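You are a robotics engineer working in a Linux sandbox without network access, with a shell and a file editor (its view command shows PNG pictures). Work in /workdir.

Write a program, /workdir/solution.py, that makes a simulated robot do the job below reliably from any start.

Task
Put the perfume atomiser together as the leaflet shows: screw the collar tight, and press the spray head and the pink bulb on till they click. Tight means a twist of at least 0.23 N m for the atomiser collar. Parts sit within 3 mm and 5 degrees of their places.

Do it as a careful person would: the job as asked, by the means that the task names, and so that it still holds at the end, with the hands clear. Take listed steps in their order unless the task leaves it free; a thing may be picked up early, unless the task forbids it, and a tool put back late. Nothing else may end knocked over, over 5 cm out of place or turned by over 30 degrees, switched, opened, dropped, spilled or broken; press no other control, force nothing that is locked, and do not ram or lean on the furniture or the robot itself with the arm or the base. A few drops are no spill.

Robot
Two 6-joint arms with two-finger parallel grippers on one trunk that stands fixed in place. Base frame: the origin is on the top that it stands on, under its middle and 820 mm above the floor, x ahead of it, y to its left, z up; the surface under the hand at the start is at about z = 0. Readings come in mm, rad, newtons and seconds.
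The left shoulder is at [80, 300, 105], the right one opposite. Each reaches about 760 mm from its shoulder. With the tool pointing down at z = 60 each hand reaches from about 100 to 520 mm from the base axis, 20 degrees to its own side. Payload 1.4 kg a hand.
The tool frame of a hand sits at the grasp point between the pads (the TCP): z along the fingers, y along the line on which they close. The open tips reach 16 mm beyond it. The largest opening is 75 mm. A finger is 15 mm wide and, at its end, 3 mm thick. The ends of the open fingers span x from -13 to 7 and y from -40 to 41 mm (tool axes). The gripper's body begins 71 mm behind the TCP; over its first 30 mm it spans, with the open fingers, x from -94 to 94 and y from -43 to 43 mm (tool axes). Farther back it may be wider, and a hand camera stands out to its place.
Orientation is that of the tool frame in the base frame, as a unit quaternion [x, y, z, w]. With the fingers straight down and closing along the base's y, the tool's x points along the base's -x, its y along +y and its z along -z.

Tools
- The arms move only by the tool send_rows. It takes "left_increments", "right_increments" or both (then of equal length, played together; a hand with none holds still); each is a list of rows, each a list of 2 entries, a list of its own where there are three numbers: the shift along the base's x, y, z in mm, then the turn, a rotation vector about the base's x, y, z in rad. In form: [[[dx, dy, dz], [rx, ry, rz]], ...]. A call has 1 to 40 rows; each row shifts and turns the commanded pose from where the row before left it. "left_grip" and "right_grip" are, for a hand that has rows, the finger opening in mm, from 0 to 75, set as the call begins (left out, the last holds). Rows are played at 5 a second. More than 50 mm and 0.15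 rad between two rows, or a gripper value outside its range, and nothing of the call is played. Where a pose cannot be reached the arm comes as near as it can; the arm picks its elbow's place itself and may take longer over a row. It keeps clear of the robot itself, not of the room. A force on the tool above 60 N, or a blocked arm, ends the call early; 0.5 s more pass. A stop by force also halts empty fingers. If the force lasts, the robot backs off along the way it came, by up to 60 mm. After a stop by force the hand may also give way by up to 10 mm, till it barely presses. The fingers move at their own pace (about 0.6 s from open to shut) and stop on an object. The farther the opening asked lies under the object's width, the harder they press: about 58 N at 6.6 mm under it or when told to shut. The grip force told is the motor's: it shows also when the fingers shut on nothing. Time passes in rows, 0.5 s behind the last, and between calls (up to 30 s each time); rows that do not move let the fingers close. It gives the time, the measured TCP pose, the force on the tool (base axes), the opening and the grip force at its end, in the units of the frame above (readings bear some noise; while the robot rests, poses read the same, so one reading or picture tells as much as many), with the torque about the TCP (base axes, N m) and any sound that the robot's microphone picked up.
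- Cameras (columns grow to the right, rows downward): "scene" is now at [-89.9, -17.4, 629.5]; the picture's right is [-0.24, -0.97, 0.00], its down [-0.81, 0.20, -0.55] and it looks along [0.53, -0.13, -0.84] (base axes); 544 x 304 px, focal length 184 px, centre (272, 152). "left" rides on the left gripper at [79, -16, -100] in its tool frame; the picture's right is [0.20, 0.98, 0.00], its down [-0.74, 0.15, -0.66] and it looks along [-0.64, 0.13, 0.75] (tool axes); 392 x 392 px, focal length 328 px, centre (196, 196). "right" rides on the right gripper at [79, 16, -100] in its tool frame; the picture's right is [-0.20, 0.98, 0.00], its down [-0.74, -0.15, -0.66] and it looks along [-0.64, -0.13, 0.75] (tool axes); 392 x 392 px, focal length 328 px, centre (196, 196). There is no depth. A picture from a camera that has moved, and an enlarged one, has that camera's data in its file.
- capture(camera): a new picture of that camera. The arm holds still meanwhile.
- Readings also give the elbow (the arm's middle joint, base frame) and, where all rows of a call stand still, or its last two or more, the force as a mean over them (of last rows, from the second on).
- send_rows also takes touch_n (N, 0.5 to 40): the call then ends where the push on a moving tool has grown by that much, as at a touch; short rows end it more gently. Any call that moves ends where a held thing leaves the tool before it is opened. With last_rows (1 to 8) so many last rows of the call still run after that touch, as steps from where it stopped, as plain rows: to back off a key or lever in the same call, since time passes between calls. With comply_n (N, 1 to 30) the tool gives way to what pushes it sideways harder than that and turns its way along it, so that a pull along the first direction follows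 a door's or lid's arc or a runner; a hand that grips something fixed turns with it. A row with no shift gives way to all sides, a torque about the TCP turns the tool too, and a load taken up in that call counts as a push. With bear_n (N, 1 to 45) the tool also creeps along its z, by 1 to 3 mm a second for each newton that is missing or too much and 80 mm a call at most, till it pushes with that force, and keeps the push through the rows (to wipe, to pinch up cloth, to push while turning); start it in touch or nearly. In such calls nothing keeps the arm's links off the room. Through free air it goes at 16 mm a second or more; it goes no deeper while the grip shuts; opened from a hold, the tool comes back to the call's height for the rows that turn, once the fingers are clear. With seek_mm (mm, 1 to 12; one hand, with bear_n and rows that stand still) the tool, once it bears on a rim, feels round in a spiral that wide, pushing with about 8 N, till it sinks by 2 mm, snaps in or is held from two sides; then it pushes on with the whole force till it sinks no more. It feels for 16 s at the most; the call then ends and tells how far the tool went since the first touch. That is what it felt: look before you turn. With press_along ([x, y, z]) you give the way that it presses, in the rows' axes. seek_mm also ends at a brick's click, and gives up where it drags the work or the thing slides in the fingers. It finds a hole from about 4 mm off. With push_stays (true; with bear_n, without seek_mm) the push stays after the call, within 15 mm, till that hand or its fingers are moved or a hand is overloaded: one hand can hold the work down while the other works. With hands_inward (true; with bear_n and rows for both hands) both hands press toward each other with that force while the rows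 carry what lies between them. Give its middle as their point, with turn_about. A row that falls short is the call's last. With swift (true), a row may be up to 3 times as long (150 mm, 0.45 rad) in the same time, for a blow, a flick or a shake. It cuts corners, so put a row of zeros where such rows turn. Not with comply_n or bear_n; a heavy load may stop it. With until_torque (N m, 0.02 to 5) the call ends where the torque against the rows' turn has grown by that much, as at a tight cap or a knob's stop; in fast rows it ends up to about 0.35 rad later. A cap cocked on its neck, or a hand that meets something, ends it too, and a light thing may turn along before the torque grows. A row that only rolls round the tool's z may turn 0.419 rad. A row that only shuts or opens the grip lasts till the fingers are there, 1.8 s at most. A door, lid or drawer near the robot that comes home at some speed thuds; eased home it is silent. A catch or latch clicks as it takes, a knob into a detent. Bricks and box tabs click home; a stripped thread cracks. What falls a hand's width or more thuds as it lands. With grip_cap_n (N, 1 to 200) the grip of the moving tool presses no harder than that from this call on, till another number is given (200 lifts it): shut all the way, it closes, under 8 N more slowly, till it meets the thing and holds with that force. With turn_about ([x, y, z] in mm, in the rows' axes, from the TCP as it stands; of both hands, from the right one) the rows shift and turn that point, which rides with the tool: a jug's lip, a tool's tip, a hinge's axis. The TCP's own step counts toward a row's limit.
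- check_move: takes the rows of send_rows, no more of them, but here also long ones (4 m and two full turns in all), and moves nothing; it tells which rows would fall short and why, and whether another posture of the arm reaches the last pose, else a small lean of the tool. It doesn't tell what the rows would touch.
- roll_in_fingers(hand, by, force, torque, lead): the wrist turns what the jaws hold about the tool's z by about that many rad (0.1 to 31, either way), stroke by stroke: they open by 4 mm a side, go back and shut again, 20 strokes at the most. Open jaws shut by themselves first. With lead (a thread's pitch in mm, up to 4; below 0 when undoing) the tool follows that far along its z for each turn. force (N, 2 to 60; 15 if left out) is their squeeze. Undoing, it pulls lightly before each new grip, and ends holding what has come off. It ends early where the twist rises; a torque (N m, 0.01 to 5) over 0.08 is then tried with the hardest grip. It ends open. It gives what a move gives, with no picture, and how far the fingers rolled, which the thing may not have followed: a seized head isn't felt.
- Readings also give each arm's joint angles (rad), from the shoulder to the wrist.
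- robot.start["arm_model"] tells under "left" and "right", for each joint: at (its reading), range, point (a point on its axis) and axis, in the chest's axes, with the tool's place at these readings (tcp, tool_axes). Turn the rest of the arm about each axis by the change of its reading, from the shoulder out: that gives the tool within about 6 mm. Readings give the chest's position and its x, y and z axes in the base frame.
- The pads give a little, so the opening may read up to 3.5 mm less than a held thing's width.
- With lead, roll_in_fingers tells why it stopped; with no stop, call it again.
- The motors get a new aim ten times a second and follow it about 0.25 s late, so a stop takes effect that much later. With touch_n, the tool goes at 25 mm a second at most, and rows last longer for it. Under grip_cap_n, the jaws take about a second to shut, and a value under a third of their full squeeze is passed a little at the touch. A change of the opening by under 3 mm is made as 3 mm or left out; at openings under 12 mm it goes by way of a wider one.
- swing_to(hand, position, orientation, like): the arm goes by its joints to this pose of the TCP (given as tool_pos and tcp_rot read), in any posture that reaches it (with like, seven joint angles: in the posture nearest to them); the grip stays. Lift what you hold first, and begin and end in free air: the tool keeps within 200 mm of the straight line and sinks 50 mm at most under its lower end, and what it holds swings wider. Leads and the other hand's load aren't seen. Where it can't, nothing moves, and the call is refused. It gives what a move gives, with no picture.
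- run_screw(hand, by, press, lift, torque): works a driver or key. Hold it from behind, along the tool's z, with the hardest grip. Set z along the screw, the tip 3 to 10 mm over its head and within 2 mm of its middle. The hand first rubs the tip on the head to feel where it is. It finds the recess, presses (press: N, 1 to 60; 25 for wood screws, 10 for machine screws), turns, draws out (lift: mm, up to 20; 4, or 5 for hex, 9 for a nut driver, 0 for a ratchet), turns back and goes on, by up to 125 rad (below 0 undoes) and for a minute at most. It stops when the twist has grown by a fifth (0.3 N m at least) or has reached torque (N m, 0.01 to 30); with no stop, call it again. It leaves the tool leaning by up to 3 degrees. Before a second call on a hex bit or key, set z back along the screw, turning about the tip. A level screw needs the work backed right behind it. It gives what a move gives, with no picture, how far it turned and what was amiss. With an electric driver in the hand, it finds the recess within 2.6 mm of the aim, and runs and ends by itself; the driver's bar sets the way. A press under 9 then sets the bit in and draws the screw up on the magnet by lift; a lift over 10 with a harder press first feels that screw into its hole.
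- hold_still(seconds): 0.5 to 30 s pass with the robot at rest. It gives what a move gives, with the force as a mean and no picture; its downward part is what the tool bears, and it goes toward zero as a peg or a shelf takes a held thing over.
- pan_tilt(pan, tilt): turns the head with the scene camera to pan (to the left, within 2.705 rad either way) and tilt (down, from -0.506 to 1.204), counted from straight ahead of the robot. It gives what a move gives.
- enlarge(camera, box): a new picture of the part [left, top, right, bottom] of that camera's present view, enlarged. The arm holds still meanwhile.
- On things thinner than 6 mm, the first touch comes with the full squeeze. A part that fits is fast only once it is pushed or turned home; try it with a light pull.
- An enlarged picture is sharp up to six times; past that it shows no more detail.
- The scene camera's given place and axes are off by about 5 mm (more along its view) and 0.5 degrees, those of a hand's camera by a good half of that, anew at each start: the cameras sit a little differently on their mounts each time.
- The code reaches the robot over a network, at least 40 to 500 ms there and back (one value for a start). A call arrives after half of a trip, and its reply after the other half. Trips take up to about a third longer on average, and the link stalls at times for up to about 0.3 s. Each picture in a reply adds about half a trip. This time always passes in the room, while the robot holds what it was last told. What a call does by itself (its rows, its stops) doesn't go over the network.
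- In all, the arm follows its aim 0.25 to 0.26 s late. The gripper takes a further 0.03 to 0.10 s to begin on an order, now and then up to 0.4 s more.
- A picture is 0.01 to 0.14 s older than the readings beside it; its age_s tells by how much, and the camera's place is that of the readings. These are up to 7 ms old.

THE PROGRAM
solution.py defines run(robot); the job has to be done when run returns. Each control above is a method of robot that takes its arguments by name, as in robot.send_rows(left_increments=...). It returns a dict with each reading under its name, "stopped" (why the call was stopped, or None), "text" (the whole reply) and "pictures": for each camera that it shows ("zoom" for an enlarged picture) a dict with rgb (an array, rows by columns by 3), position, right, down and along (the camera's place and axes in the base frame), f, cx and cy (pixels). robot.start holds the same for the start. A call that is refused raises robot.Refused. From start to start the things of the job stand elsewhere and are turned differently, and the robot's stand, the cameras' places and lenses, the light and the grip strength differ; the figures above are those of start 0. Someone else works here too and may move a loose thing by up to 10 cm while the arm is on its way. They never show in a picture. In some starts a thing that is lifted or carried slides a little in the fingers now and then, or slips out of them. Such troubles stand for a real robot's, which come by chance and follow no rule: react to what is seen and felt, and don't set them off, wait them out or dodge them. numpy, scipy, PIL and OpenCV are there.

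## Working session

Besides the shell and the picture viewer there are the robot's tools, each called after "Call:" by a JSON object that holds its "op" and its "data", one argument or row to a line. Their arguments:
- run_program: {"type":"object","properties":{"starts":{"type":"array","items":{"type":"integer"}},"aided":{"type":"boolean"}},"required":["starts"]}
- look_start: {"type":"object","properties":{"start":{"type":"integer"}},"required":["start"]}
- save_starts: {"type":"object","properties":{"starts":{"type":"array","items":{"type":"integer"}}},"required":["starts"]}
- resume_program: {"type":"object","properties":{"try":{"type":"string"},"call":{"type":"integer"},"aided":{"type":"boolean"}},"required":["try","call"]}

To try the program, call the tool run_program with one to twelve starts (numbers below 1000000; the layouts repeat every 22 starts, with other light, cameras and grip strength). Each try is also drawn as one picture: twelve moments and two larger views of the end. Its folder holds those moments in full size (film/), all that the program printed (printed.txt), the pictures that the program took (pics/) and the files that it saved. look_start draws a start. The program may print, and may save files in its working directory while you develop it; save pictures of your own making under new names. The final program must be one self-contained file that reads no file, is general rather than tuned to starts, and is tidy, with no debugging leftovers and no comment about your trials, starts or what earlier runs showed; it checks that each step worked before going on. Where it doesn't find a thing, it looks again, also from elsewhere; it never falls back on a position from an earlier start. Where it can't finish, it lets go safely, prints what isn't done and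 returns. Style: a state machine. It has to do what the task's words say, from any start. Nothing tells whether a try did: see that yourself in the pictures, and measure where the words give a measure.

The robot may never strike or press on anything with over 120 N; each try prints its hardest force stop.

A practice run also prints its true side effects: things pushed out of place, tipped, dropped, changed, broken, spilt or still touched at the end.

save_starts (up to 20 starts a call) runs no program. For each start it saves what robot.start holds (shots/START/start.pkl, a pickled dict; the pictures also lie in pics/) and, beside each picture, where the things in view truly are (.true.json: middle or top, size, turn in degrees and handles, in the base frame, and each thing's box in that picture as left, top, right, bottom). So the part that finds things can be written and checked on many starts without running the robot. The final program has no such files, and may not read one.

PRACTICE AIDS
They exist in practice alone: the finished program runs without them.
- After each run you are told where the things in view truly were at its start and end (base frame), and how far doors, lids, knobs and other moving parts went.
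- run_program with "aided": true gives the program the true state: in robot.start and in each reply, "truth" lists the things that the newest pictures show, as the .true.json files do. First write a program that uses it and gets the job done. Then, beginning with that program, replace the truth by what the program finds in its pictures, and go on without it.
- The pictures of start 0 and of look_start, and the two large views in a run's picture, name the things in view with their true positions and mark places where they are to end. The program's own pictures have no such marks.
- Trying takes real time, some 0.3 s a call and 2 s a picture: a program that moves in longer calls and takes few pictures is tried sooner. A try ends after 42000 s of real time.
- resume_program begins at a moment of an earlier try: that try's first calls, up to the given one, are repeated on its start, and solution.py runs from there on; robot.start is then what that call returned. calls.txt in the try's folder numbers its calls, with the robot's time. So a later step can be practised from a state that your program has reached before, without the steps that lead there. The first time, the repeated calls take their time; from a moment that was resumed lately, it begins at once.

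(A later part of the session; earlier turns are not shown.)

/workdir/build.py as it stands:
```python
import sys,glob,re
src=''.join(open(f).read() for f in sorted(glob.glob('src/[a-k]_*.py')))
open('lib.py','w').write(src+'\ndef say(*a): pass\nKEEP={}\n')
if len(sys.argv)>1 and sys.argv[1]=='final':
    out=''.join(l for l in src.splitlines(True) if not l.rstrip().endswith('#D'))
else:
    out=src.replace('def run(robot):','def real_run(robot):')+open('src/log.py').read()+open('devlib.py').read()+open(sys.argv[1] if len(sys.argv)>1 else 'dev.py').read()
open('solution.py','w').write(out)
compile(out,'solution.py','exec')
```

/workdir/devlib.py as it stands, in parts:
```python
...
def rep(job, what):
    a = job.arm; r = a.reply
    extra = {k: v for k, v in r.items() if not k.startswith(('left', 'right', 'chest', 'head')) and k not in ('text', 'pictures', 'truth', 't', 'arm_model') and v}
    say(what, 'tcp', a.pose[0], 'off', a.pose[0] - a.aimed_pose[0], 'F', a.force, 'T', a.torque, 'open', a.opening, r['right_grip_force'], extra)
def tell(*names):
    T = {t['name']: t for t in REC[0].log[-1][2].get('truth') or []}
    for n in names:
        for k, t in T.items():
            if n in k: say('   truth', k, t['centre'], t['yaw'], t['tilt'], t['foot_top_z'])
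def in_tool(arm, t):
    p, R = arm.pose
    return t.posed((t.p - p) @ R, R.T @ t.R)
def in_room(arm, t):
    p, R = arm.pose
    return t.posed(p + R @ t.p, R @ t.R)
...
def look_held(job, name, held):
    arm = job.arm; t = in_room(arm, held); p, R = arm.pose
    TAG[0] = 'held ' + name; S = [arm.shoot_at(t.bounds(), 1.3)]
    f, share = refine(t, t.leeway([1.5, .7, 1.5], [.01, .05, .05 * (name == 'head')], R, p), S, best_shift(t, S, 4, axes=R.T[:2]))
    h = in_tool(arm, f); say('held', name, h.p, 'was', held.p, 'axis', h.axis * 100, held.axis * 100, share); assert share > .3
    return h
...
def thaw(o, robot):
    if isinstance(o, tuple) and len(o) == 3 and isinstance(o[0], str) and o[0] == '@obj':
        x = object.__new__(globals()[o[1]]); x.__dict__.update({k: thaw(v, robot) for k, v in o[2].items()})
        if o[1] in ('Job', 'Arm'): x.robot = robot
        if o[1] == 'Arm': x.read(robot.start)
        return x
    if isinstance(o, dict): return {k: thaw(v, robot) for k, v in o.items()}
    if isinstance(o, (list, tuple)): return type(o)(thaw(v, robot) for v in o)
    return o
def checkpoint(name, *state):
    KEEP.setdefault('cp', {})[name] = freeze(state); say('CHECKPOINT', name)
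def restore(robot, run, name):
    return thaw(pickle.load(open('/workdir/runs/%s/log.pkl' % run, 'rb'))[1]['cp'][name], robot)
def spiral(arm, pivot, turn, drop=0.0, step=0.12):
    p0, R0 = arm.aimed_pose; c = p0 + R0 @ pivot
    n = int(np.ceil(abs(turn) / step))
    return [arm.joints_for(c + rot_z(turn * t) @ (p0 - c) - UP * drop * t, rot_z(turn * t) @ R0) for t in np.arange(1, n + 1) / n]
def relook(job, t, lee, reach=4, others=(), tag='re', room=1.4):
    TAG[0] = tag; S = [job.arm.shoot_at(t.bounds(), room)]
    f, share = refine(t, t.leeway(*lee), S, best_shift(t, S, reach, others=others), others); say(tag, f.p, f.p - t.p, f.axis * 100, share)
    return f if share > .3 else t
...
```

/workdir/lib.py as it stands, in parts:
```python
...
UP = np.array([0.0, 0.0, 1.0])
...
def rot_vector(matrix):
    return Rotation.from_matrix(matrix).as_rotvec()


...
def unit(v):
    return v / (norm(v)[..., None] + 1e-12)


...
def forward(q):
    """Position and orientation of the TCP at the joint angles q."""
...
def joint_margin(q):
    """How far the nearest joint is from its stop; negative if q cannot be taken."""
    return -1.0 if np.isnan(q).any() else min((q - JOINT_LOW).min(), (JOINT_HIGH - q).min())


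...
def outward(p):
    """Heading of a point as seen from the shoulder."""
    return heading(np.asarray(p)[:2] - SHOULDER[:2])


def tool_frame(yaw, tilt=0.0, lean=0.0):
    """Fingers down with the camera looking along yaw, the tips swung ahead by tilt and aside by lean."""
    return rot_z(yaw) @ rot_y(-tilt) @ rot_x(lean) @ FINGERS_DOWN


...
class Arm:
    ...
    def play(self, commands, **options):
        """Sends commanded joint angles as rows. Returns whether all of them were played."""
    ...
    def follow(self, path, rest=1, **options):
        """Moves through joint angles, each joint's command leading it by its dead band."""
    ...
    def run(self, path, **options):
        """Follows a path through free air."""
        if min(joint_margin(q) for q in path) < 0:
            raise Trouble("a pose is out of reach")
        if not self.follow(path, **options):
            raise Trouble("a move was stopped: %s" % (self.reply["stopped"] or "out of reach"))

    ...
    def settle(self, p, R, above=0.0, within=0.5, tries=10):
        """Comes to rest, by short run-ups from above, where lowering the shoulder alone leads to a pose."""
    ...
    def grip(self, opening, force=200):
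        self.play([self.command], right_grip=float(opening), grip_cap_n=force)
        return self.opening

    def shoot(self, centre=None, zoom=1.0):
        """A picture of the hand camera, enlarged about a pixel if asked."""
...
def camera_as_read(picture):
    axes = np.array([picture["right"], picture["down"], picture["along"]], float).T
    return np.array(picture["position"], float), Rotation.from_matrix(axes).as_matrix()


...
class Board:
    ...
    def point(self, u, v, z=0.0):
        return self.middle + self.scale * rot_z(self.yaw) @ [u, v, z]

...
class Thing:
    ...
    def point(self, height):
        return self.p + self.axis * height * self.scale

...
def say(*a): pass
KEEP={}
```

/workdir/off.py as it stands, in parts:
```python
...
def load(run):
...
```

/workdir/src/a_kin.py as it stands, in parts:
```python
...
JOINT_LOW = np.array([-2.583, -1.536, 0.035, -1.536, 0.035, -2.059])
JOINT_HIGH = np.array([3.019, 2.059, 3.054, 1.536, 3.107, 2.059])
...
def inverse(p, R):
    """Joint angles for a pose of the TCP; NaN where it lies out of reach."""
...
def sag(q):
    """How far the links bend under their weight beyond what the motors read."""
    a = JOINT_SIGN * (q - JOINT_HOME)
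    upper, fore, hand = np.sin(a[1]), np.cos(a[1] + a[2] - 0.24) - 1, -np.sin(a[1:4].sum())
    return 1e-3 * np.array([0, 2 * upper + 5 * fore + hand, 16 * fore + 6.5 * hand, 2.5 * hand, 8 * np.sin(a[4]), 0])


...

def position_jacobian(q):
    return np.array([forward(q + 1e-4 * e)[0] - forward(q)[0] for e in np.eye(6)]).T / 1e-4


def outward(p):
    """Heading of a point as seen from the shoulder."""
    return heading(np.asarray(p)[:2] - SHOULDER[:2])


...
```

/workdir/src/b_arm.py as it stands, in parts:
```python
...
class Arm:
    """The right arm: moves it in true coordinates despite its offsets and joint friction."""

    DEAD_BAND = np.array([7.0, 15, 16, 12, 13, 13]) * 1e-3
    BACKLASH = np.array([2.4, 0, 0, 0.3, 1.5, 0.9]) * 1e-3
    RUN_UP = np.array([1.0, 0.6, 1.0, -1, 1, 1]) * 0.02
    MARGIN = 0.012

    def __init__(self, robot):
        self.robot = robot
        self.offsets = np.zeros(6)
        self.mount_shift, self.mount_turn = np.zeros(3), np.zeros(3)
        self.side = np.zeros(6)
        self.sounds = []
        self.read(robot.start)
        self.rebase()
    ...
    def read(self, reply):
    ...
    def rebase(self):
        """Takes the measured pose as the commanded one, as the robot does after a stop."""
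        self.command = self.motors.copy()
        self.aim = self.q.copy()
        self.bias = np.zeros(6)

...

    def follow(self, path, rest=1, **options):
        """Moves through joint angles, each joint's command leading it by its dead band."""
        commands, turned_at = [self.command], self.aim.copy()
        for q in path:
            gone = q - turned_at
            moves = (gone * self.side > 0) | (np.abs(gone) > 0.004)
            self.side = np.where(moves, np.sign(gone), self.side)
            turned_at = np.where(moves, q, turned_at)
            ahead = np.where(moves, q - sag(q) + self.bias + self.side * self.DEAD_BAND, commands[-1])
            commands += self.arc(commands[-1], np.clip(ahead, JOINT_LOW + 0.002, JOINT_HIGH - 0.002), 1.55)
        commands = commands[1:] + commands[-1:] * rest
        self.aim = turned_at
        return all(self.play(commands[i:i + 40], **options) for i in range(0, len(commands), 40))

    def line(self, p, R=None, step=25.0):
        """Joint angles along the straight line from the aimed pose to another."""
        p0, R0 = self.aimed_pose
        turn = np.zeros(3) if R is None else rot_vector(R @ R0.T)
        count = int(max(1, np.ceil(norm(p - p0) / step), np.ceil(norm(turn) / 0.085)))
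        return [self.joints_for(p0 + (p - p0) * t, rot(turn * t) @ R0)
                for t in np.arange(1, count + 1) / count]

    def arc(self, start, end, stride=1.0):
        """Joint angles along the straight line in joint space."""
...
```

Call:
{"op": "resume_program", "data": {
  "try": "016_start1",
  "call": 120,
  "aided": true
}}

```text
start 1: the program ran to its end; ended at 381 s after 89 calls; force stops 0; side effects: atom collar is still touched; picture: runs/020_start1/film.png
truly, at the start (base frame, mm): cut glass flacon middle [269.0, -51.0, 39.0], turned -136.0 degrees; atomiser collar middle [374.0, -251.0, 10.0], turned -177.0 degrees; atomiser bulb middle [300.0, -358.0, 38.0], turned -90.0 degrees; hair dryer switch middle [365.0, 291.0, 40.0], turned to -0.0 degrees (shut 0.0, open 50.0); hot roller middle [372.0, 348.0, 22.0], turned 90.0 degrees; hair dryer middle [348.0, 258.0, 28.0], turned -90.0 degrees; roller heater lid middle [537.0, 244.0, 94.0], turned to -0.0 degrees (shut 0.0, open 95.0); nail lamp button middle [561.0, -246.0, 101.0], slid to -0.0 (shut 0.0, open 3.0); roller heater switch middle [468.0, 169.0, 21.0], turned to -0.0 degrees (shut 0.0, open 50.0); atomiser parts board middle [306.0, -210.0, 27.0], turned -90.0 degrees; roller heater middle [538.0, 244.0, 27.0], turned -90.0 degrees; cleaner start button middle [445.0, 439.0, 17.0], slid to -0.0 (shut 0.0, open 3.0); nail lamp middle [541.0, -191.0, 45.0], turned -90.0 degrees; curling wand cord middle [557.0, -417.0, 41.0]; toothbrush charger middle [567.0, -371.0, 9.0], turned -90.0 degrees; hair dryer cord middle [584.0, 391.0, 48.0]
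truly, at the end (base frame, mm): cut glass flacon middle [247.0, -49.0, 39.0], turned -61.0 degrees; dip tube middle [248.0, -49.0, 62.0], turned -10.0 degrees; sealing ring middle [248.0, -50.0, 83.0], turned 27.0 degrees; atomiser collar middle [247.0, -49.0, 82.0], turned 86.0 degrees; spray head middle [270.0, -288.0, 26.0], turned -90.0 degrees; atomiser bulb middle [304.0, -356.0, 38.0], turned -90.0 degrees; hair dryer switch middle [365.0, 291.0, 40.0], turned to -0.0 degrees (shut 0.0, open 50.0); hot roller middle [372.0, 348.0, 22.0], turned 90.0 degrees; hair dryer middle [348.0, 258.0, 28.0], turned -90.0 degrees; roller heater lid middle [537.0, 244.0, 94.0], turned to -0.0 degrees (shut 0.0, open 95.0); roller heater switch middle [468.0, 169.0, 21.0], turned to -0.0 degrees (shut 0.0, open 50.0); roller heater middle [538.0, 244.0, 27.0], turned -90.0 degrees; cleaner start button middle [445.0, 439.0, 17.0], slid to -0.0 (shut 0.0, open 3.0); atomiser parts board middle [308.0, -207.0, 27.0], turned -89.0 degrees; hair dryer cord middle [584.0, 391.0, 48.0]; ultrasonic cleaner lid middle [517.0, 489.0, 92.0], turned to -0.0 degrees (shut 0.0, open 100.0)
truly, parts that move: hair dryer switch turns from 0 (shut) to 50 (open) degrees: -0 at the start, -0 to -0 on the way, -0 at the end; roller heater lid turns from 0 (shut) to 95 (open) degrees: -0 at the start, -0 to -0 on the way, -0 at the end; nail lamp button slides from 0 (shut) to 3 (open) mm: -0 at the start, -0 to -0 on the way, -0 at the end; roller heater switch turns from 0 (shut) to 50 (open) degrees: -0 at the start, -0 to -0 on the way, -0 at the end; cleaner start button slides from 0 (shut) to 3 (open) mm: -0 at the start, -0 to -0 on the way, -0 at the end; ultrasonic cleaner lid turns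 from 0 (shut) to 100 (open) degrees: -0 at the start, -0 to -0 on the way, -0 at the end
```

```bash
cd /workdir && ./sy
```

```text
[3] held collar [-0.88 -0.61 17.66] was [-1.44 -0.56 18.21] axis [ 0.39 -0.12 -100. ] [ 0.45 -0.07 -100. ] 0.98
[4] target [286.43 -43.61 75.29] [1.87 0.83 0.17] 0.90 free [286.54 -43.78 75.76]
[11] hover tcp [286.25 -44.92 104.66] off [-0.31 -0.31 -1.05] F [1.3 0.9 1.7] T [-0.01 0.08 0.06] open 29.30 26.50
[13] dipped tcp [285.54 -44.4 96.47] off [-0.94 0.33 1.03] F [-0.3 -1.6 1.7] T [0.02 0.04 0.03] open 29.30 26.90
[14] collar [268, -51, 94] -160 1 [84, 104]
[14] dip tube [269, -50, 62] -82 0 [20, 105]
[14] depth 5.53
[15] down tcp [285.33 -45.18 90.54] off [-1.2 -0.55 2.6 ] F [2.8 2.2 3.6] T [0. 0.03 0.04] open 29.30 26.20
[16] flacon [269, -50, 39] -135 0 [0, 79]
[16] collar [268, -52, 88] -160 1 [78, 98]
[17] held collar [-1.02 -0.39 17.51] was [-0.88 -0.61 17.66] axis [ 1.11 -0.34 -99.99] [ 0.39 -0.12 -100. ] 0.90
[18] CHECKPOINT on
[19] stroke 0 tcp [283.05 -40.83 87.34] off [-2.62 1.92 0.6 ] F [2.1 2.5 1.7] T [ 0.01 -0.01 0.07] open 29.30 26.40
[20] held collar [-1.33 0.09 17.35] was [-1.02 -0.39 17.51] axis [ 0.64 -0.35 -100. ] [ 1.11 -0.34 -99.99] 0.90
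[20] flacon [266, -47, 40] -167 0 [0, 79]
[20] collar [266, -47, 84] 30 0 [75, 94]
[23] re [282.39 -39.31 69.76] [-1.45 2.12 -0.2 ] [ 0.03 -0. 100. ] 0.87
[23] flacon [266, -47, 39] -167 0 [0, 79]
[23] collar [266, -47, 84] 30 0 [75, 94]
[28] held collar [ 0.59 -0.62 18.92] was [ 0.42 0.4 18.83] axis [ 0.12 -0.11 -100. ] [ -0.22 0.11 -100. ] 0.88
[29] CHECKPOINT s0
[30] stroke 1 tcp [280.56 -40.35 88.42] off [-3.54 -1.22 0.8 ] F [2.7 4. 3.1] T [ 0. -0.06 0.07] open 30 27.50
[31] held collar [ 0.46 -0.24 18.91] was [ 0.59 -0.62 18.92] axis [ -1.3 -0.6 -99.99] [ 0.12 -0.11 -100. ] 0.88
[31] flacon [262, -46, 39] 80 0 [0, 79]
[31] collar [262, -46, 84] -143 0 [75, 94]
[34] re [278.85 -38.34 69.3 ] [-1.04 2.05 -0.22] [ -0.01 -0.03 100. ] 0.92
[34] flacon [262, -46, 39] 80 0 [0, 79]
[34] collar [262, -46, 84] -143 0 [75, 94]
[38] held collar [-0.66 -0.27 18.15] was [ 0.02 1. 19.01] axis [ 0.78 -0.54 -100. ] [ 0.59 -0.33 -100. ] 0.92
[39] CHECKPOINT s1
[40] stroke 2 tcp [276.45 -40.22 87.67] off [-1.73 -3.13 0.52] F [3.3 2.6 2.9] T [0. 0.08 0.06] open 30.80 27.40
[41] held collar [-0.47 -0.38 17.81] was [-0.66 -0.27 18.15] axis [ 0.38 -0.5 -100. ] [ 0.78 -0.54 -100. ] 0.93
[41] flacon [259, -47, 40] -24 1 [0, 80]
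[41] collar [258, -46, 84] 45 1 [74, 94]
[44] re [275.93 -39.66 68.95] [-0.57 1.37 -0.91] [ 0.05 -0.01 100. ] 0.93
[44] flacon [259, -47, 39] -24 0 [0, 79]
[44] collar [259, -47, 84] 45 0 [74, 93]
[47] held collar [-0.29 -0.72 19.03] was [-0.06 -0.22 18.78] axis [ 0.38 -0.25 -100. ] [ 0. 0.26 -100. ] 0.86
[48] CHECKPOINT s2
[49] stroke 3 tcp [274.33 -40.82 87.82] off [-2.07 -2.63 1.02] F [3. 2.3 3.2] T [0.05 0.15 0.07] open 31.20 28.50
[50] held collar [-0.22 -0.27 18.69] was [-0.29 -0.72 19.03] axis [ -0.41 -0.45 -100. ] [ 0.38 -0.25 -100. ] 0.90
[50] flacon [256, -47, 40] -121 1 [0, 79]
[50] collar [256, -47, 84] -126 1 [74, 93]
[53] re [272.84 -39.89 68.78] [-1.37 1.48 -0.35] [ 0.03 -0. 100. ] 0.93
[53] flacon [256, -47, 39] -121 0 [0, 79]
[53] collar [256, -47, 83] -126 0 [74, 93]
[57] held collar [ 0.49 -0.55 19.01] was [ 0.75 0.11 18.72] axis [ 0.39 -0.53 -100. ] [ 0.54 -0.32 -100. ] 0.83
[58] CHECKPOINT s3
[59] stroke 4 tcp [271.63 -41.76 87.53] off [-2.66 -2.1 0.89] F [3.6 2.7 2.1] T [0.04 0.07 0.08] open 31.20 28.10
[60] held collar [ 0.33 -0.34 18.84] was [ 0.49 -0.55 19.01] axis [ -1.34 -0.53 -99.99] [ 0.39 -0.53 -100. ] 0.91
[60] flacon [253, -48, 40] 133 1 [0, 79]
[60] collar [253, -48, 83] 63 1 [73, 93]
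[63] re [269.7 -40.26 68.22] [-1.38 1.85 -0.48] [ 0.03 -0.01 100. ] 0.92
[63] flacon [253, -48, 39] 133 0 [0, 79]
[63] collar [253, -48, 83] 63 0 [73, 92]
[69] held collar [ 0.34 -0.39 20.05] was [-0.07 0.86 20.05] axis [ 0.34 -0.11 -100. ] [ -0.2 -0.03 -100. ] 0.93
[70] CHECKPOINT s4
[71] stroke 5 tcp [267.29 -42.66 88.35] off [-3.43 -2.57 2.28] F [3.7 1.7 3.4] T [0.03 0.03 0.07] open 29.30 29.40
[72] held collar [-0.04 -0.29 19.79] was [ 0.34 -0.39 20.05] axis [ 0.26 -0.23 -100. ] [ 0.34 -0.11 -100. ] 0.91
[72] flacon [249, -49, 40] 42 1 [0, 79]
[72] collar [249, -48, 83] -101 1 [73, 93]
[75] re [265.58 -41.97 67.91] [-1.4 1.11 -0.65] [ 0.03 0.02 100. ] 0.91
[75] flacon [249, -49, 39] 42 0 [0, 79]
[75] collar [249, -49, 83] -101 0 [73, 92]
[78] held collar [ 0.75 -0.45 19.04] was [ 0.41 -0.81 19.3 ] axis [ 0.37 -0.8 -100. ] [ 0.05 -0.36 -100. ] 0.92
[79] CHECKPOINT s5
[80] stroke 6 tcp [266.47 -43.15 86.12] off [-0.83 -0.94 0.35] F [2.4 4. 1.1] T [0.02 0.02 0.04] open 30 25.90
[81] held collar [ 0.58 -0.13 18.17] was [ 0.75 -0.45 19.04] axis [ -1.3 -0.72 -99.99] [ 0.37 -0.8 -100. ] 0.88
[81] flacon [248, -49, 40] -61 0 [0, 79]
[81] collar [248, -48, 82] 86 0 [73, 92]
[84] re [263.87 -41.46 67.4 ] [-1.88 1.66 -0.55] [ 0.01 -0.01 100. ] 0.92
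[84] flacon [247, -49, 39] -61 0 [0, 79]
[84] collar [247, -49, 82] 86 0 [73, 92]
[88] held collar [ 0.29 -0.46 17.68] was [ 0.11 -1.01 18.7 ] axis [ 0.33 0.23 -100. ] [ 0.2 0.68 -100. ] 0.92
[89] CHECKPOINT s6
```

```bash
cd /workdir && sed -n '119,122p;137,140p' runs/020_start1/calls.txt; head -3 runs/020_start1/calls.txt; cat > dev4.py <<'E'
def dev(robot):
    job, held, tube = restore(robot, '020_start1', 'on'); arm = job.arm; fl = job.things['flacon']
    for k in range(9):
        path = spiral(arm, held.p, -3.0, 0)
        arm.follow([arm.aim] * 6 + path, rest=2, bear_n=(8, 15, 15, 20, 20, 25, 25, 25, 25)[k]); rep(job, 'stroke %d' % k)
        if k == 0: say(arm.reply['text'][-330:])
        arm.play([arm.command] * 3); rep(job, 'after')
        held = look_held(job, 'collar', held); tell('flacon', 'collar')
        c = in_room(arm, held); c.R = np.eye(3)
        arm.grip(48); rep(job, 'open')
        arm.run(spiral(arm, np.zeros(3), 3.0))
        c = relook(job, c, ([3, 3, 1], .002), 6)
        arm.settle(c.point(19), tool_frame(outward(c.p) + 1.5), within=1.0); say('bias', arm.bias * 1e3)
        held = in_tool(arm, c); arm.grip(0, 200)
        held = look_held(job, 'collar', held)
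        arm.play([arm.command]); checkpoint('s%d' % k, job, held, tube)
E
python3 build.py dev4.py
```

```text
119 211.5 s enlarge
120 212.5 s send_rows
121 215.0 s send_rows
122 216.5 s send_rows
137 234.4 s enlarge
138 235.4 s send_rows
139 241.3 s send_rows
140 241.5 s enlarge
1 7.2 s send_rows
2 7.4 s capture
3 10.0 s send_rows
```

Call:
{"op": "resume_program", "data": {
  "try": "020_start1",
  "call": 138,
  "aided": true
}}

```text
start 1: the program ran to its end; ended at 311 s after 37 calls; force stops 0; side effects: atom flacon is still touched; picture: runs/021_start1/film.png
truly, at the start (base frame, mm): cut glass flacon middle [269.0, -51.0, 39.0], turned -136.0 degrees; atomiser collar middle [374.0, -251.0, 10.0], turned -177.0 degrees; atomiser bulb middle [300.0, -358.0, 38.0], turned -90.0 degrees; hair dryer switch middle [365.0, 291.0, 40.0], turned to -0.0 degrees (shut 0.0, open 50.0); hot roller middle [372.0, 348.0, 22.0], turned 90.0 degrees; hair dryer middle [348.0, 258.0, 28.0], turned -90.0 degrees; roller heater lid middle [537.0, 244.0, 94.0], turned to -0.0 degrees (shut 0.0, open 95.0); nail lamp button middle [561.0, -246.0, 101.0], slid to -0.0 (shut 0.0, open 3.0); roller heater switch middle [468.0, 169.0, 21.0], turned to -0.0 degrees (shut 0.0, open 50.0); atomiser parts board middle [306.0, -210.0, 27.0], turned -90.0 degrees; roller heater middle [538.0, 244.0, 27.0], turned -90.0 degrees; cleaner start button middle [445.0, 439.0, 17.0], slid to -0.0 (shut 0.0, open 3.0); nail lamp middle [541.0, -191.0, 45.0], turned -90.0 degrees; curling wand cord middle [557.0, -417.0, 41.0]; toothbrush charger middle [567.0, -371.0, 9.0], turned -90.0 degrees; hair dryer cord middle [584.0, 391.0, 48.0]
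truly, at the end (base frame, mm): cut glass flacon middle [280.0, -68.0, 40.0], turned -48.0 degrees; dip tube middle [280.0, -69.0, 63.0], turned -73.0 degrees; sealing ring middle [280.0, -68.0, 83.0], turned -46.0 degrees; atomiser collar middle [280.0, -68.0, 84.0], turned -51.0 degrees; spray head middle [270.0, -288.0, 26.0], turned -90.0 degrees; atomiser bulb middle [304.0, -356.0, 38.0], turned -90.0 degrees; hair dryer switch middle [365.0, 291.0, 40.0], turned to -0.0 degrees (shut 0.0, open 50.0); hot roller middle [372.0, 348.0, 22.0], turned 90.0 degrees; hair dryer middle [348.0, 258.0, 28.0], turned -90.0 degrees; roller heater lid middle [537.0, 244.0, 94.0], turned to -0.0 degrees (shut 0.0, open 95.0); atomiser parts board middle [308.0, -207.0, 27.0], turned -89.0 degrees; roller heater switch middle [468.0, 169.0, 21.0], turned to -0.0 degrees (shut 0.0, open 50.0); roller heater middle [538.0, 244.0, 27.0], turned -90.0 degrees; cleaner start button middle [445.0, 439.0, 17.0], slid to -0.0 (shut 0.0, open 3.0); hair dryer cord middle [584.0, 391.0, 48.0]; ultrasonic cleaner lid middle [517.0, 489.0, 92.0], turned to -0.0 degrees (shut 0.0, open 100.0)
truly, parts that move: hair dryer switch turns from 0 (shut) to 50 (open) degrees: -0 at the start, -0 to -0 on the way, -0 at the end; roller heater lid turns from 0 (shut) to 95 (open) degrees: -0 at the start, -0 to -0 on the way, -0 at the end; nail lamp button slides from 0 (shut) to 3 (open) mm: -0 at the start, -0 to -0 on the way, -0 at the end; roller heater switch turns from 0 (shut) to 50 (open) degrees: -0 at the start, -0 to -0 on the way, -0 at the end; cleaner start button slides from 0 (shut) to 3 (open) mm: -0 at the start, -0 to -0 on the way, -0 at the end; ultrasonic cleaner lid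 turns from 0 (shut) to 100 (open) degrees: -0 at the start, -0 to -0 on the way, -0 at the end
Traceback (most recent call last):
  File "solution.py", line 979, in run
    try: dev(rec)
         ~~~^^^^^
  File "solution.py", line 1109, in dev
    held = look_held(job, 'collar', held)
  File "solution.py", line 1041, in look_held
    h = in_tool(arm, f); say('held', name, h.p, 'was', held.p, 'axis', h.axis * 100, held.axis * 100, share); assert share > .3
                                                                                                                     ^^^^^^^^^^
AssertionError
```

```bash
cd /workdir && ./sy | grep -v 'CHECK\|held\|] re'
```

```text
[1] stroke 0 tcp [285.9 -42.2 86.49] off [ 0.23 0.54 -1.44] F [3. 1.8 9.9] T [-0.27 0.01 0.04] open 29.30 26.10
[1] 0.01, 0.04]
right_opening: 29.3
right_grip_force: 26.1
right_joint angles: [0.716, 0.264, 0, 1.674, 1.253, 1.604, 1.419]
right_elbow: [126.9, -242.2, 360]
right joints allow a turn about the tool's z of: [0.524, -3.665]
chest position: [-0.2, -0.1, 105]
chest axes: [[1, 0, 0.0001], [0, 1, 0], [-0.0001, 0, 1]]
[2] after tcp [285.9 -42.2 86.5] off [ 0.23 0.55 -1.43] F [2.3 2.3 9.4] T [-0.31 0.03 0.06] open 29.30 26.70
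[3] flacon [269, -48, 40] -138 1 [0, 79]
[3] collar [269, -49, 85] 29 1 [75, 95]
[4] open tcp [285.09 -42.69 79.54] off [-0.59 0.05 -8.39] F [0.4 0.7 1.3] T [-0.04 0.01 0.06] open 48.30 0
[16] bias [ 4.81 0.2 -40. 40. -0.27 10.06]
[20] stroke 1 tcp [291.76 -48.84 80.74] off [ 1.73 -6.2 -8.46] F [ 1.3 -0.3 15.9] T [-0.44 0.03 0.03] open 28.90 58.80
[21] after tcp [291.77 -48.75 80.74] off [ 1.74 -6.11 -8.45] F [ 2.1 0. 17.8] T [-0.42 0.06 0.06] open 28.90 58.70
[22] flacon [273, -53, 40] -147 2 [0, 80]
[22] collar [272, -54, 84] -150 2 [74, 94]
[23] open tcp [290.34 -49.79 60.8 ] off [ 0.31 -7.15 -28.39] F [1.5 0.2 7. ] T [-0.12 0.16 0.06] open 47.90 0.10
[35] bias [ 11.52 3.18 -40. 40. -38.22 15.48]
[37] Traceback (most recent call last):
 File "solution.py", line 979, in run
 try: dev(rec)
 ~~~^^^^^
 File "solution.py", line 1109, in dev
 ^^^^^^^^^^
AssertionError
```

```bash
cd /workdir && cat >> devlib.py <<'E'
def jac(q):
    p,R=forward(q); J=[]
    for e in np.eye(6):
        p1,R1=forward(q+1e-5*e); J.append(np.r_[(p1-p)/1e3,rot_vector(R1@R.T)]/1e-5)
    return np.array(J).T
E
cat > dev4.py <<'E'
K = np.array([80, 80, 80, 20, 10, 10.])
def dev(robot):
    job, held, tube = restore(robot, '020_start1', 'on'); arm = job.arm; fl = job.things['flacon']
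    arm.grip(0, 200); D = KEEP['D'] = []
    for k in range(4):
        base = arm.command.copy(); J = jac(arm.q + arm.offsets); last = 0
        for F in (0, 6, 12, 18, 24, 18, 12, 6, 0):
            arm.play([base - J[2] * f / K for f in (F * .5 + last * .5, F, F, F)]); last = F
            D.append((arm.command - arm.motors, -jac(arm.motors).T @ np.r_[arm.force, arm.torque])); rep(job, 'F %d' % F)
            if F == 24: arm.shoot(); tell('flacon', 'collar')
        if k < 3: arm.run(spiral(arm, held.p, -1.0, 1))
E
python3 build.py dev4.py
```

```text
(no output)
```

Call:
{"op": "resume_program", "data": {
  "try": "020_start1",
  "call": 138,
  "aided": true
}}

```text
start 1: the program ran to its end; ended at 300 s after 44 calls; force stops 0; side effects: atom collar is still touched; picture: runs/022_start1/film.png
truly, at the start (base frame, mm): cut glass flacon middle [269.0, -51.0, 39.0], turned -136.0 degrees; atomiser collar middle [374.0, -251.0, 10.0], turned -177.0 degrees; atomiser bulb middle [300.0, -358.0, 38.0], turned -90.0 degrees; hair dryer switch middle [365.0, 291.0, 40.0], turned to -0.0 degrees (shut 0.0, open 50.0); hot roller middle [372.0, 348.0, 22.0], turned 90.0 degrees; hair dryer middle [348.0, 258.0, 28.0], turned -90.0 degrees; roller heater lid middle [537.0, 244.0, 94.0], turned to -0.0 degrees (shut 0.0, open 95.0); nail lamp button middle [561.0, -246.0, 101.0], slid to -0.0 (shut 0.0, open 3.0); roller heater switch middle [468.0, 169.0, 21.0], turned to -0.0 degrees (shut 0.0, open 50.0); atomiser parts board middle [306.0, -210.0, 27.0], turned -90.0 degrees; roller heater middle [538.0, 244.0, 27.0], turned -90.0 degrees; cleaner start button middle [445.0, 439.0, 17.0], slid to -0.0 (shut 0.0, open 3.0); nail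 lamp middle [541.0, -191.0, 45.0], turned -90.0 degrees; curling wand cord middle [557.0, -417.0, 41.0]; toothbrush charger middle [567.0, -371.0, 9.0], turned -90.0 degrees; hair dryer cord middle [584.0, 391.0, 48.0]
truly, at the end (base frame, mm): cut glass flacon middle [266.0, -48.0, 39.0], turned -150.0 degrees; dip tube middle [266.0, -47.0, 62.0], turned -126.0 degrees; atomiser collar middle [266.0, -48.0, 85.0], turned 28.0 degrees; spray head middle [270.0, -288.0, 26.0], turned -90.0 degrees; atomiser bulb middle [304.0, -356.0, 38.0], turned -90.0 degrees; hair dryer switch middle [365.0, 291.0, 40.0], turned to -0.0 degrees (shut 0.0, open 50.0); hot roller middle [372.0, 348.0, 22.0], turned 90.0 degrees; hair dryer middle [348.0, 258.0, 28.0], turned -90.0 degrees; roller heater lid middle [537.0, 244.0, 94.0], turned to -0.0 degrees (shut 0.0, open 95.0); roller heater switch middle [468.0, 169.0, 21.0], turned to -0.0 degrees (shut 0.0, open 50.0); roller heater middle [538.0, 244.0, 27.0], turned -90.0 degrees; cleaner start button middle [445.0, 439.0, 17.0], slid to -0.0 (shut 0.0, open 3.0); atomiser parts board middle [308.0, -207.0, 27.0], turned -89.0 degrees; hair dryer cord middle [584.0, 391.0, 48.0]; ultrasonic cleaner lid middle [517.0, 489.0, 92.0], turned to -0.0 degrees (shut 0.0, open 100.0); ultrasonic cleaner middle [512.0, 489.0, 40.0], turned -90.0 degrees
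truly, parts that move: hair dryer switch turns from 0 (shut) to 50 (open) degrees: -0 at the start, -0 to -0 on the way, -0 at the end; roller heater lid turns from 0 (shut) to 95 (open) degrees: -0 at the start, -0 to -0 on the way, -0 at the end; nail lamp button slides from 0 (shut) to 3 (open) mm: -0 at the start, -0 to -0 on the way, -0 at the end; roller heater switch turns from 0 (shut) to 50 (open) degrees: -0 at the start, -0 to -0 on the way, -0 at the end; cleaner start button slides from 0 (shut) to 3 (open) mm: -0 at the start, -0 to -0 on the way, -0 at the end; ultrasonic cleaner lid turns from 0 (shut) to 100 (open) degrees: -0 at the start, -0 to -0 on the way, -0 at the end; wax heat dial turns from 0 (shut) to 140 (open) degrees: 0 at the start, 0 to 0 on the way, 0 at the end
```

```bash
cd /workdir && ./sy | grep -v 'F 6\|F 18'; cat > t.py <<'E'
from off import *
D=np.array(pickle.load(open('runs/022_start1/log.pkl','rb'))[1]['D'])
for j in range(6):
    A=np.c_[D[:,0,j],np.ones(len(D))]; c=np.linalg.lstsq(A,D[:,1,j],rcond=None)[0]; print(j+1,c,np.std(D[:,1,j]-A@c),np.ptp(D[:,1,j]))
E
python3 t.py
```

```text
[2] F 0 tcp [285.76 -45.18 90.48] off [-0.78 -0.55 2.54] F [2.1 2.4 3.1] T [-0.02 0.06 0.01] open 28.90 57.30
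[4] F 12 tcp [284.95 -44.97 89.91] off [-1.59 -0.35 1.97] F [ 2.1 2.3 14.1] T [0.21 0.05 0.03] open 28.90 57.20
[6] F 24 tcp [283.41 -46.78 88.17] off [-3.13 -2.15 0.23] F [ 0.5 0.2 23.7] T [0.5 0. 0.07] open 28.90 57.70
[7] flacon [269, -50, 39] -135 0 [0, 79]
[7] collar [269, -51, 88] -160 1 [78, 98]
[9] F 12 tcp [284.93 -44.97 90.04] off [-1.6 -0.35 2.1 ] F [ 0. -0.8 10.9] T [0.22 0.04 0.05] open 28.90 57.10
[11] F 0 tcp [286.32 -45.48 90.57] off [-0.22 -0.86 2.63] F [-1.2 0.3 2.5] T [0.12 0.06 0. ] open 28.90 57.10
[13] F 0 tcp [285.51 -44.77 90.6 ] off [-0.22 -0.15 3.64] F [-3.7 -3.8 -1.4] T [0. 0.04 0.03] open 28.90 57.90
[15] F 12 tcp [285.58 -43.91 89.4 ] off [-0.15 0.72 2.44] F [-1.9 -0.6 11.1] T [ 0.21 -0.06 0.05] open 28.90 57.30
[17] F 24 tcp [285.36 -43.95 89.13] off [-0.37 0.68 2.17] F [-1.3 0.8 22.6] T [ 0.45 -0.2 0.03] open 28.90 57.20
[18] flacon [270, -50, 39] -135 0 [0, 79]
[18] collar [269, -51, 88] 143 1 [78, 98]
[20] F 12 tcp [285.7 -44.04 89.59] off [-0.03 0.58 2.63] F [ 0. -0.1 13.8] T [ 0.31 -0.09 0.03] open 28.90 58
[22] F 0 tcp [286.22 -44.54 90.24] off [0.49 0.09 3.28] F [-1.2 -1.2 3. ] T [0.07 0.01 0.02] open 28.90 57.40
[24] F 0 tcp [287.46 -44.68 90.12] off [ 1.67 -0.52 4.23] F [2.6 2.4 4.6] T [ 0.02 -0.04 0.05] open 28.90 57.90
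[26] F 12 tcp [287.19 -44.95 89.54] off [ 1.4 -0.79 3.65] F [ 2.8 2.8 16. ] T [ 0. -0.09 0.01] open 28.90 58
[28] F 24 tcp [286.08 -46.64 88.16] off [ 0.29 -2.48 2.27] F [ 1.7 1.8 23.9] T [ 0.06 -0.16 0.05] open 28.90 57.20
[29] flacon [271, -52, 39] -137 0 [0, 79]
[29] collar [270, -52, 88] 86 2 [78, 98]
[31] F 12 tcp [286.38 -45.44 89.56] off [ 0.59 -1.28 3.67] F [ 0.7 0.4 14.3] T [ 0.02 -0.17 0.01] open 28.90 57
[33] F 0 tcp [285.81 -45.06 90.24] off [ 0.02 -0.9 4.35] F [0.7 1.8 5.3] T [ 0.03 -0.08 0.04] open 28.90 57.40
[35] F 0 tcp [284.16 -41.11 87.21] off [-2.25 2.21 2.32] F [2. 2.2 1.1] T [0.02 0.02 0.06] open 28.90 57.30
[37] F 12 tcp [284.97 -42.09 86.3 ] off [-1.43 1.23 1.41] F [ 2.1 2.9 12.9] T [ 0.08 -0.06 0.01] open 28.90 57.20
[39] F 24 tcp [284.38 -43.55 84.38] off [-2.03 -0.23 -0.51] F [ 0.6 1.3 23. ] T [ 0.1 -0.11 -0.02] open 28.90 57.20
[40] flacon [266, -48, 39] -150 0 [0, 78]
[40] collar [267, -48, 84] 29 0 [75, 94]
[42] F 12 tcp [284.76 -42.38 86.3 ] off [-1.65 0.94 1.41] F [ 2.4 0.8 13.9] T [ 0.01 0.01 -0.02] open 28.90 57.10
[44] F 0 tcp [284.09 -41.73 87.15] off [-2.32 1.59 2.26] F [2.2 1.8 2.7] T [-0.08 0.02 0.1 ] open 28.90 57.30
1 [12.83 -0.04] 0.20508998055408148 1.0107849033087208
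2 [66.53  1.39] 0.8208882438119491 7.814698260170071
3 [71.92 -0.27] 0.46902455728304304 7.371591297816346
4 [9.21 0.15] 0.5183125368989181 2.0759544818660443
5 [9.62 0.02] 0.11842179489192378 1.9641600278575526
6 [-9.14  0.15] 0.04977143922421512 0.2606544325902198
```

```bash
cd /workdir && python3 - <<'E'
s=open('src/a_kin.py').read()
a=s.index('def position_jacobian'); b=s.index('def outward')
s=s[:a]+'''def levers(q):
    """How far the TCP rises for each rad of each joint, in metres."""
    return np.array([forward(q + 1e-3 * e)[0][2] - forward(q)[0][2] for e in np.eye(6)])


'''+s[b:]
open('src/a_kin.py','w').write(s)
s=open('src/b_arm.py').read()
a=s.index('    def follow'); b=s.index('    def line')
s=s[:a]+'''    def follow(self, path, rest=1, push=0.0, **options):
        """Moves through joint angles, bearing down with push newtons (one value, or one for each step).

        A moving joint's command leads it by its dead band; a resting joint is left slack where it is.
        """
        commands, turned_at = [self.command], self.aim.copy()
        for q, force in zip(path, np.broadcast_to(push, len(path))):
            gone = q - turned_at
            moves = (gone * self.side > 1e-6) | (np.abs(gone) > 0.004)
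            self.side = np.where(moves, np.sign(gone), self.side)
            turned_at = np.where(moves, q, turned_at)
            self.lead = np.where(moves, q - sag(q) + self.bias + self.side * self.DEAD_BAND, self.lead)
            goal = np.clip(self.lead - force * levers(q) / self.STIFFNESS, JOINT_LOW + 0.002, JOINT_HIGH - 0.002)
            commands += self.arc(commands[-1], goal, 1.55)
        commands = commands[1:] + commands[-1:] * rest
        self.aim = turned_at
        return all(self.play(commands[i:i + 40], **options) for i in range(0, len(commands), 40))

    def bear(self, before, after, rest=1):
        """Changes the downward push gradually."""
        forces = np.linspace(before, after, int(abs(after - before) / 4) + 2)[1:]
        return self.follow([self.aim] * len(forces), rest, forces)

'''+s[b:]
s=s.replace('''        self.command = self.motors.copy()
''','''        self.command, self.lead = self.motors.copy(), self.motors.copy()
''')
s=s.replace('''    MARGIN = 0.012
''','''    STIFFNESS = np.array([80.0, 80, 80, 20, 10, 10])
''')
open('src/b_arm.py','w').write(s)
s=open('devlib.py').read()
s=s.replace("if o[1] == 'Arm': x.read(robot.start)","if o[1] == 'Arm': x.read(robot.start); x.__dict__.setdefault('lead', x.command.copy())")
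open('devlib.py','w').write(s)
E
cat > t.py <<'E'
from off import *
def pose(r): return np.array(r['right_tool_pos'],float),Rotation.from_quat(r['right_tcp_rot']).as_matrix()
L=pickle.load(open('runs/022_start1/log.pkl','rb'))[0]
for b in (2,13,24,35):
    q0=inverse(*pose(L[b][2])); print(q0, levers(q0))
    for i in (2,3,4): print('  ',(inverse(*pose(L[b+i][2]))-q0)*1e3)
E
python3 build.py dev4.py; python3 t.py
cat > dev4.py <<'E'
def dev(robot):
    job, held, tube = restore(robot, '020_start1', 'on'); arm = job.arm; fl = job.things['flacon']
    arm.grip(0, 200)
    for k in range(10):
        F = 10 if k < 5 else 20
        arm.bear(0, F, 0)
        for part in range(1 if k < 4 else 3):
            arm.run(spiral(arm, held.p, -3.2 if k < 4 else -1.07, 0), push=F); rep(job, 'stroke %d' % k)
        arm.bear(F, 0)
        held = look_held(job, 'collar', held); tell('flacon', 'collar')
        c = in_room(arm, held); c.R = np.eye(3)
        arm.grip(48)
        arm.run(spiral(arm, np.zeros(3), 3.2))
        c = relook(job, c, ([3, 3, 1], .002), 6)
        arm.settle(c.point(19), tool_frame(outward(c.p) + 1.6), within=1.0)
        held = in_tool(arm, c); arm.grip(0, 200)
        held = look_held(job, 'collar', held)
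        arm.play([arm.command]); checkpoint('s%d' % k, job, held, tube)
E
python3 build.py dev4.py
```

```text
[ 0.98  0.27  1.65  1.29  1.63 -1.31] [ 0.   -0.29 -0.22  0.03  0.05  0.  ]
   [ 0.6   3.66 -2.89  3.9  -3.42  2.46]
   [ 0.78  4.35 -3.09  5.36 -3.02  0.88]
   [ 1.97  2.76  5.85  4.04 -2.23  4.11]
[ 0.91  0.4   1.46  1.34  1.64 -0.39] [ 0.   -0.3  -0.19  0.06  0.03 -0.  ]
   [  0.11  12.65 -12.     9.02  -2.58   0.33]
   [ -0.25  14.52 -13.47  10.7   -3.23   4.41]
   [ -0.11  20.6  -20.98  18.46  -2.87   4.76]
[0.79 0.41 1.46 1.34 1.63 0.5 ] [ 0.   -0.3  -0.2   0.05 -0.01 -0.  ]
   [2.73 1.66 0.01 1.88 7.28 7.05]
   [2.88 1.44 1.31 2.02 8.87 7.3 ]
   [ 3.21 -0.93  9.85 -0.11 10.81  7.84]
[0.72 0.29 1.63 1.3  1.6  1.43] [ 0.   -0.3  -0.22  0.03 -0.04 -0.  ]
   [-0.78 -1.23  4.13 -4.02  6.2   1.34]
   [-0.07 -2.63  5.63 -6.    9.65  2.15]
   [-0.2  -0.34  9.99 -4.57 11.71  2.97]
```

Call:
{"op": "resume_program", "data": {
  "try": "020_start1",
  "call": 138,
  "aided": true
}}

```text
start 1: the program ran to its end; ended at 514 s after 146 calls; force stops 0; side effects: atom collar is still touched; picture: runs/023_start1/film.png
truly, at the start (base frame, mm): cut glass flacon middle [269.0, -51.0, 39.0], turned -136.0 degrees; atomiser collar middle [374.0, -251.0, 10.0], turned -177.0 degrees; atomiser bulb middle [300.0, -358.0, 38.0], turned -90.0 degrees; hair dryer switch middle [365.0, 291.0, 40.0], turned to -0.0 degrees (shut 0.0, open 50.0); hot roller middle [372.0, 348.0, 22.0], turned 90.0 degrees; hair dryer middle [348.0, 258.0, 28.0], turned -90.0 degrees; roller heater lid middle [537.0, 244.0, 94.0], turned to -0.0 degrees (shut 0.0, open 95.0); nail lamp button middle [561.0, -246.0, 101.0], slid to -0.0 (shut 0.0, open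 3.0); roller heater switch middle [468.0, 169.0, 21.0], turned to -0.0 degrees (shut 0.0, open 50.0); atomiser parts board middle [306.0, -210.0, 27.0], turned -90.0 degrees; roller heater middle [538.0, 244.0, 27.0], turned -90.0 degrees; cleaner start button middle [445.0, 439.0, 17.0], slid to -0.0 (shut 0.0, open 3.0); nail lamp middle [541.0, -191.0, 45.0], turned -90.0 degrees; curling wand cord middle [557.0, -417.0, 41.0]; toothbrush charger middle [567.0, -371.0, 9.0], turned -90.0 degrees; hair dryer cord middle [584.0, 391.0, 48.0]
truly, at the end (base frame, mm): cut glass flacon middle [248.0, -39.0, 39.0], turned 21.0 degrees; dip tube middle [248.0, -39.0, 62.0], turned 76.0 degrees; sealing ring middle [248.0, -39.0, 82.0], turned 109.0 degrees; atomiser collar middle [248.0, -39.0, 78.0], turned -150.0 degrees; spray head middle [269.0, -288.0, 26.0], turned -90.0 degrees; atomiser bulb middle [304.0, -355.0, 38.0], turned -90.0 degrees; hair dryer switch middle [365.0, 291.0, 40.0], turned to -0.0 degrees (shut 0.0, open 50.0); hot roller middle [372.0, 348.0, 22.0], turned 90.0 degrees; hair dryer middle [348.0, 258.0, 28.0], turned -90.0 degrees; roller heater lid middle [537.0, 244.0, 94.0], turned to -0.0 degrees (shut 0.0, open 95.0); roller heater switch middle [468.0, 169.0, 21.0], turned to -0.0 degrees (shut 0.0, open 50.0); roller heater middle [538.0, 244.0, 27.0], turned -90.0 degrees; cleaner start button middle [445.0, 439.0, 17.0], slid to -0.0 (shut 0.0, open 3.0); atomiser parts board middle [308.0, -207.0, 27.0], turned -90.0 degrees; hair dryer cord middle [584.0, 391.0, 48.0]; ultrasonic cleaner lid middle [517.0, 489.0, 92.0], turned to -0.0 degrees (shut 0.0, open 100.0)
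truly, parts that move: hair dryer switch turns from 0 (shut) to 50 (open) degrees: -0 at the start, -0 to -0 on the way, -0 at the end; roller heater lid turns from 0 (shut) to 95 (open) degrees: -0 at the start, -0 to -0 on the way, -0 at the end; nail lamp button slides from 0 (shut) to 3 (open) mm: -0 at the start, -0 to -0 on the way, -0 at the end; roller heater switch turns from 0 (shut) to 50 (open) degrees: -0 at the start, -0 to -0 on the way, -0 at the end; cleaner start button slides from 0 (shut) to 3 (open) mm: -0 at the start, -0 to -0 on the way, -0 at the end; ultrasonic cleaner lid turns from 0 (shut) to 100 (open) degrees: -0 at the start, -0 to -0 on the way, -0 at the end
```

```bash
cd /workdir && ./sy | grep -v 'held\|] re'
```

```text
[3] stroke 0 tcp [285.48 -43.65 85.96] off [-0.38 -0.98 -1.97] F [ 2.8 0.2 10.9] T [0.15 0.09 0.03] open 28.90 57.30
[5] flacon [268, -50, 40] -136 0 [0, 79]
[5] collar [268, -50, 84] 17 0 [74, 93]
[14] CHECKPOINT s0
[16] stroke 1 tcp [286.15 -43.91 86.03] off [ 0.5 -2.45 -1.96] F [ 2.7 0.3 10.7] T [0.3 0.04 0.05] open 28.90 59.20
[18] flacon [267, -49, 40] -136 1 [0, 79]
[18] collar [267, -49, 83] -158 1 [73, 93]
[28] CHECKPOINT s1
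[30] stroke 2 tcp [285.43 -43.51 86.17] off [ 1.6 -1.92 -0.8 ] F [ 1.6 0.4 10.9] T [0.22 0.02 0.04] open 28.90 58.80
[32] flacon [267, -49, 40] -134 0 [0, 79]
[32] collar [267, -49, 82] 26 0 [72, 91]
[39] CHECKPOINT s2
[41] stroke 3 tcp [283.43 -41.7 85.16] off [ 0.28 -2.12 -0.82] F [ 2.7 1.8 10.4] T [0.19 0.13 0. ] open 28.90 58.80
[43] flacon [266, -49, 40] -135 1 [0, 79]
[43] collar [265, -48, 81] -157 1 [71, 91]
[52] CHECKPOINT s3
[54] stroke 4 tcp [281.78 -40.7 84.04] off [-0.11 0.1 -0.88] F [-1.4 -3.4 7.9] T [0.21 0.06 0.07] open 28.90 59.30
[55] stroke 4 tcp [282.27 -40.95 83.74] off [ 0.49 -1.02 -1.17] F [ 3.1 1.6 11.4] T [0.25 0.07 0.04] open 28.90 59.30
[56] stroke 4 tcp [282.52 -41.61 83.79] off [ 0.03 -2.2 -1.12] F [2.2 0. 9.7] T [0.24 0.14 0.03] open 28.90 58.90
[58] flacon [265, -48, 40] -135 1 [0, 79]
[58] collar [265, -48, 80] 23 1 [70, 90]
[70] CHECKPOINT s4
[72] stroke 5 tcp [281.67 -39.1 81.8 ] off [ 0.53 1.25 -2.27] F [ 0.1 -2.7 16. ] T [0.27 0.13 0.04] open 28.90 58.60
[73] stroke 5 tcp [282.59 -40.35 81.58] off [ 1.33 -0.47 -2.5 ] F [ 3.5 1. 18.5] T [0.18 0.15 0.03] open 28.90 59.50
[74] stroke 5 tcp [283.53 -41.9 81.3 ] off [ 1.8 -2.15 -2.77] F [ 1.9 0.5 17.6] T [0.16 0.13 0.02] open 28.90 58.80
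[76] flacon [265, -48, 39] -136 0 [0, 79]
[76] collar [265, -47, 79] -156 0 [69, 88]
[85] CHECKPOINT s5
[87] stroke 6 tcp [282.35 -38.47 80.85] off [ 0.41 1.06 -2.24] F [-2.1 -3.2 15.6] T [ 0.44 -0.18 0.09] open 28.90 58.40
[88] stroke 6 tcp [283.6 -39.99 80.44] off [ 1.22 -0.51 -2.65] F [ 3.7 2.1 17.5] T [0.35 0.17 0.05] open 28.90 58.70
[89] stroke 6 tcp [280.89 -38.59 80.42] off [-1.75 1.26 -2.68] F [ 0.1 1.6 18.2] T [ 0.12 -0.11 0.18] open 28.90 58.50
[91] flacon [262, -43, 40] -168 0 [0, 79]
[91] collar [262, -43, 78] 24 0 [68, 88]
[98] CHECKPOINT s6
[100] stroke 7 tcp [278.54 -31.65 81.51] off [-1.92 2.27 -0.6 ] F [-1.2 -1.9 17.6] T [ 0.27 -0.05 0.18] open 28.90 58.90
[101] stroke 7 tcp [279.8 -35.45 81.45] off [-2.7 -0.47 -0.66] F [ 1.1 2. 18.8] T [ 0.32 -0.17 0.11] open 28.90 59.10
[102] stroke 7 tcp [278.97 -37.82 81.55] off [-3.59 -0.54 -0.56] F [ 0.2 0.8 20.5] T [ 0.21 -0.13 0.11] open 28.90 58.90
[104] flacon [258, -42, 39] 15 0 [0, 79]
[104] collar [258, -41, 78] -154 0 [68, 87]
[115] CHECKPOINT s7
[117] stroke 8 tcp [275.44 -31.47 81.23] off [ 1.88 2.32 -0.86] F [-2. -2.4 16.5] T [ 0.33 -0.08 0.18] open 28.90 58.50
[118] stroke 8 tcp [273.32 -35.2 81.14] off [-0.08 -2.24 -0.95] F [ 1.5 2.5 20.4] T [ 0.22 -0.07 0.15] open 28.90 58.70
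[119] stroke 8 tcp [272.36 -34.72 81.48] off [-1.69 -2.3 -0.62] F [-0.8 0.5 20.2] T [ 0.26 -0.14 0.15] open 28.90 58.40
[121] flacon [253, -40, 40] -164 0 [0, 79]
[121] collar [254, -40, 78] 26 0 [68, 88]
[130] CHECKPOINT s8
[132] stroke 9 tcp [269.09 -29.47 80.53] off [-1.55 1.91 -1.78] F [-1.6 -2.7 16.9] T [ 0.25 -0.01 0.17] open 28.90 59.10
[133] stroke 9 tcp [268.78 -32.72 80.52] off [-3.05 -0.74 -1.79] F [-0.3 1.2 18.3] T [ 0.37 -0.23 0.13] open 28.90 59.40
[134] stroke 9 tcp [267.51 -34.58 80.76] off [-4.37 -1.26 -1.55] F [-0.9 0.9 18.6] T [ 0.22 -0.07 0.17] open 28.90 58.90
[136] flacon [247, -39, 39] 18 0 [0, 79]
[136] collar [247, -39, 78] -153 0 [68, 87]
[146] CHECKPOINT s9
```

```bash
cd /workdir
cat > dev5.py <<'E'
def dev(robot):
    cam = np.array(robot.start['pictures']['scene']['position'])
    robot.pan_tilt(pan=0.4, tilt=0.65)
    KEEP['P'] = []
    for which, opening in (('y', 75), ('y', 29), ('x', 29), ('x', 75)):
        p = np.array([380., 0, 330]); ray = unit(p + [0, 80, 0] - cam)
        z = unit(np.cross(ray, UP))
        if which == 'y': y = ray; x = np.cross(y, z)
        else: x = -ray; y = np.cross(z, x)
        if x[2] < 0: x, y = -x, -y
        for sg in (1, -1):
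            R = np.c_[sg * x, sg * y, z]; q = inverse(p - [0, 600, 0], R); say(which, q, joint_margin(q))
            if joint_margin(q) > 0: break
        robot.swing_to(hand='left', position=p.tolist(), orientation=Rotation.from_matrix(R).as_quat().tolist())
        r = robot.send_rows(left_increments=[[[0, 0, 0], [0, 0, 0]]] * 5, left_grip=opening)
        pic = robot.capture(camera='scene')['pictures']['scene']
        place, axes = camera_as_read(pic); l = (p - 100 * z - place) @ axes; u, v = l[:2] / l[2] * pic['f'] + [pic['cx'], pic['cy']]
        KEEP['P'].append((r, robot.enlarge(camera='scene', box=[int(u - 70), int(v - 50), int(u + 70), int(v + 50)])['pictures']['zoom']))
E
python3 build.py dev5.py
```

```text
(no output)
```

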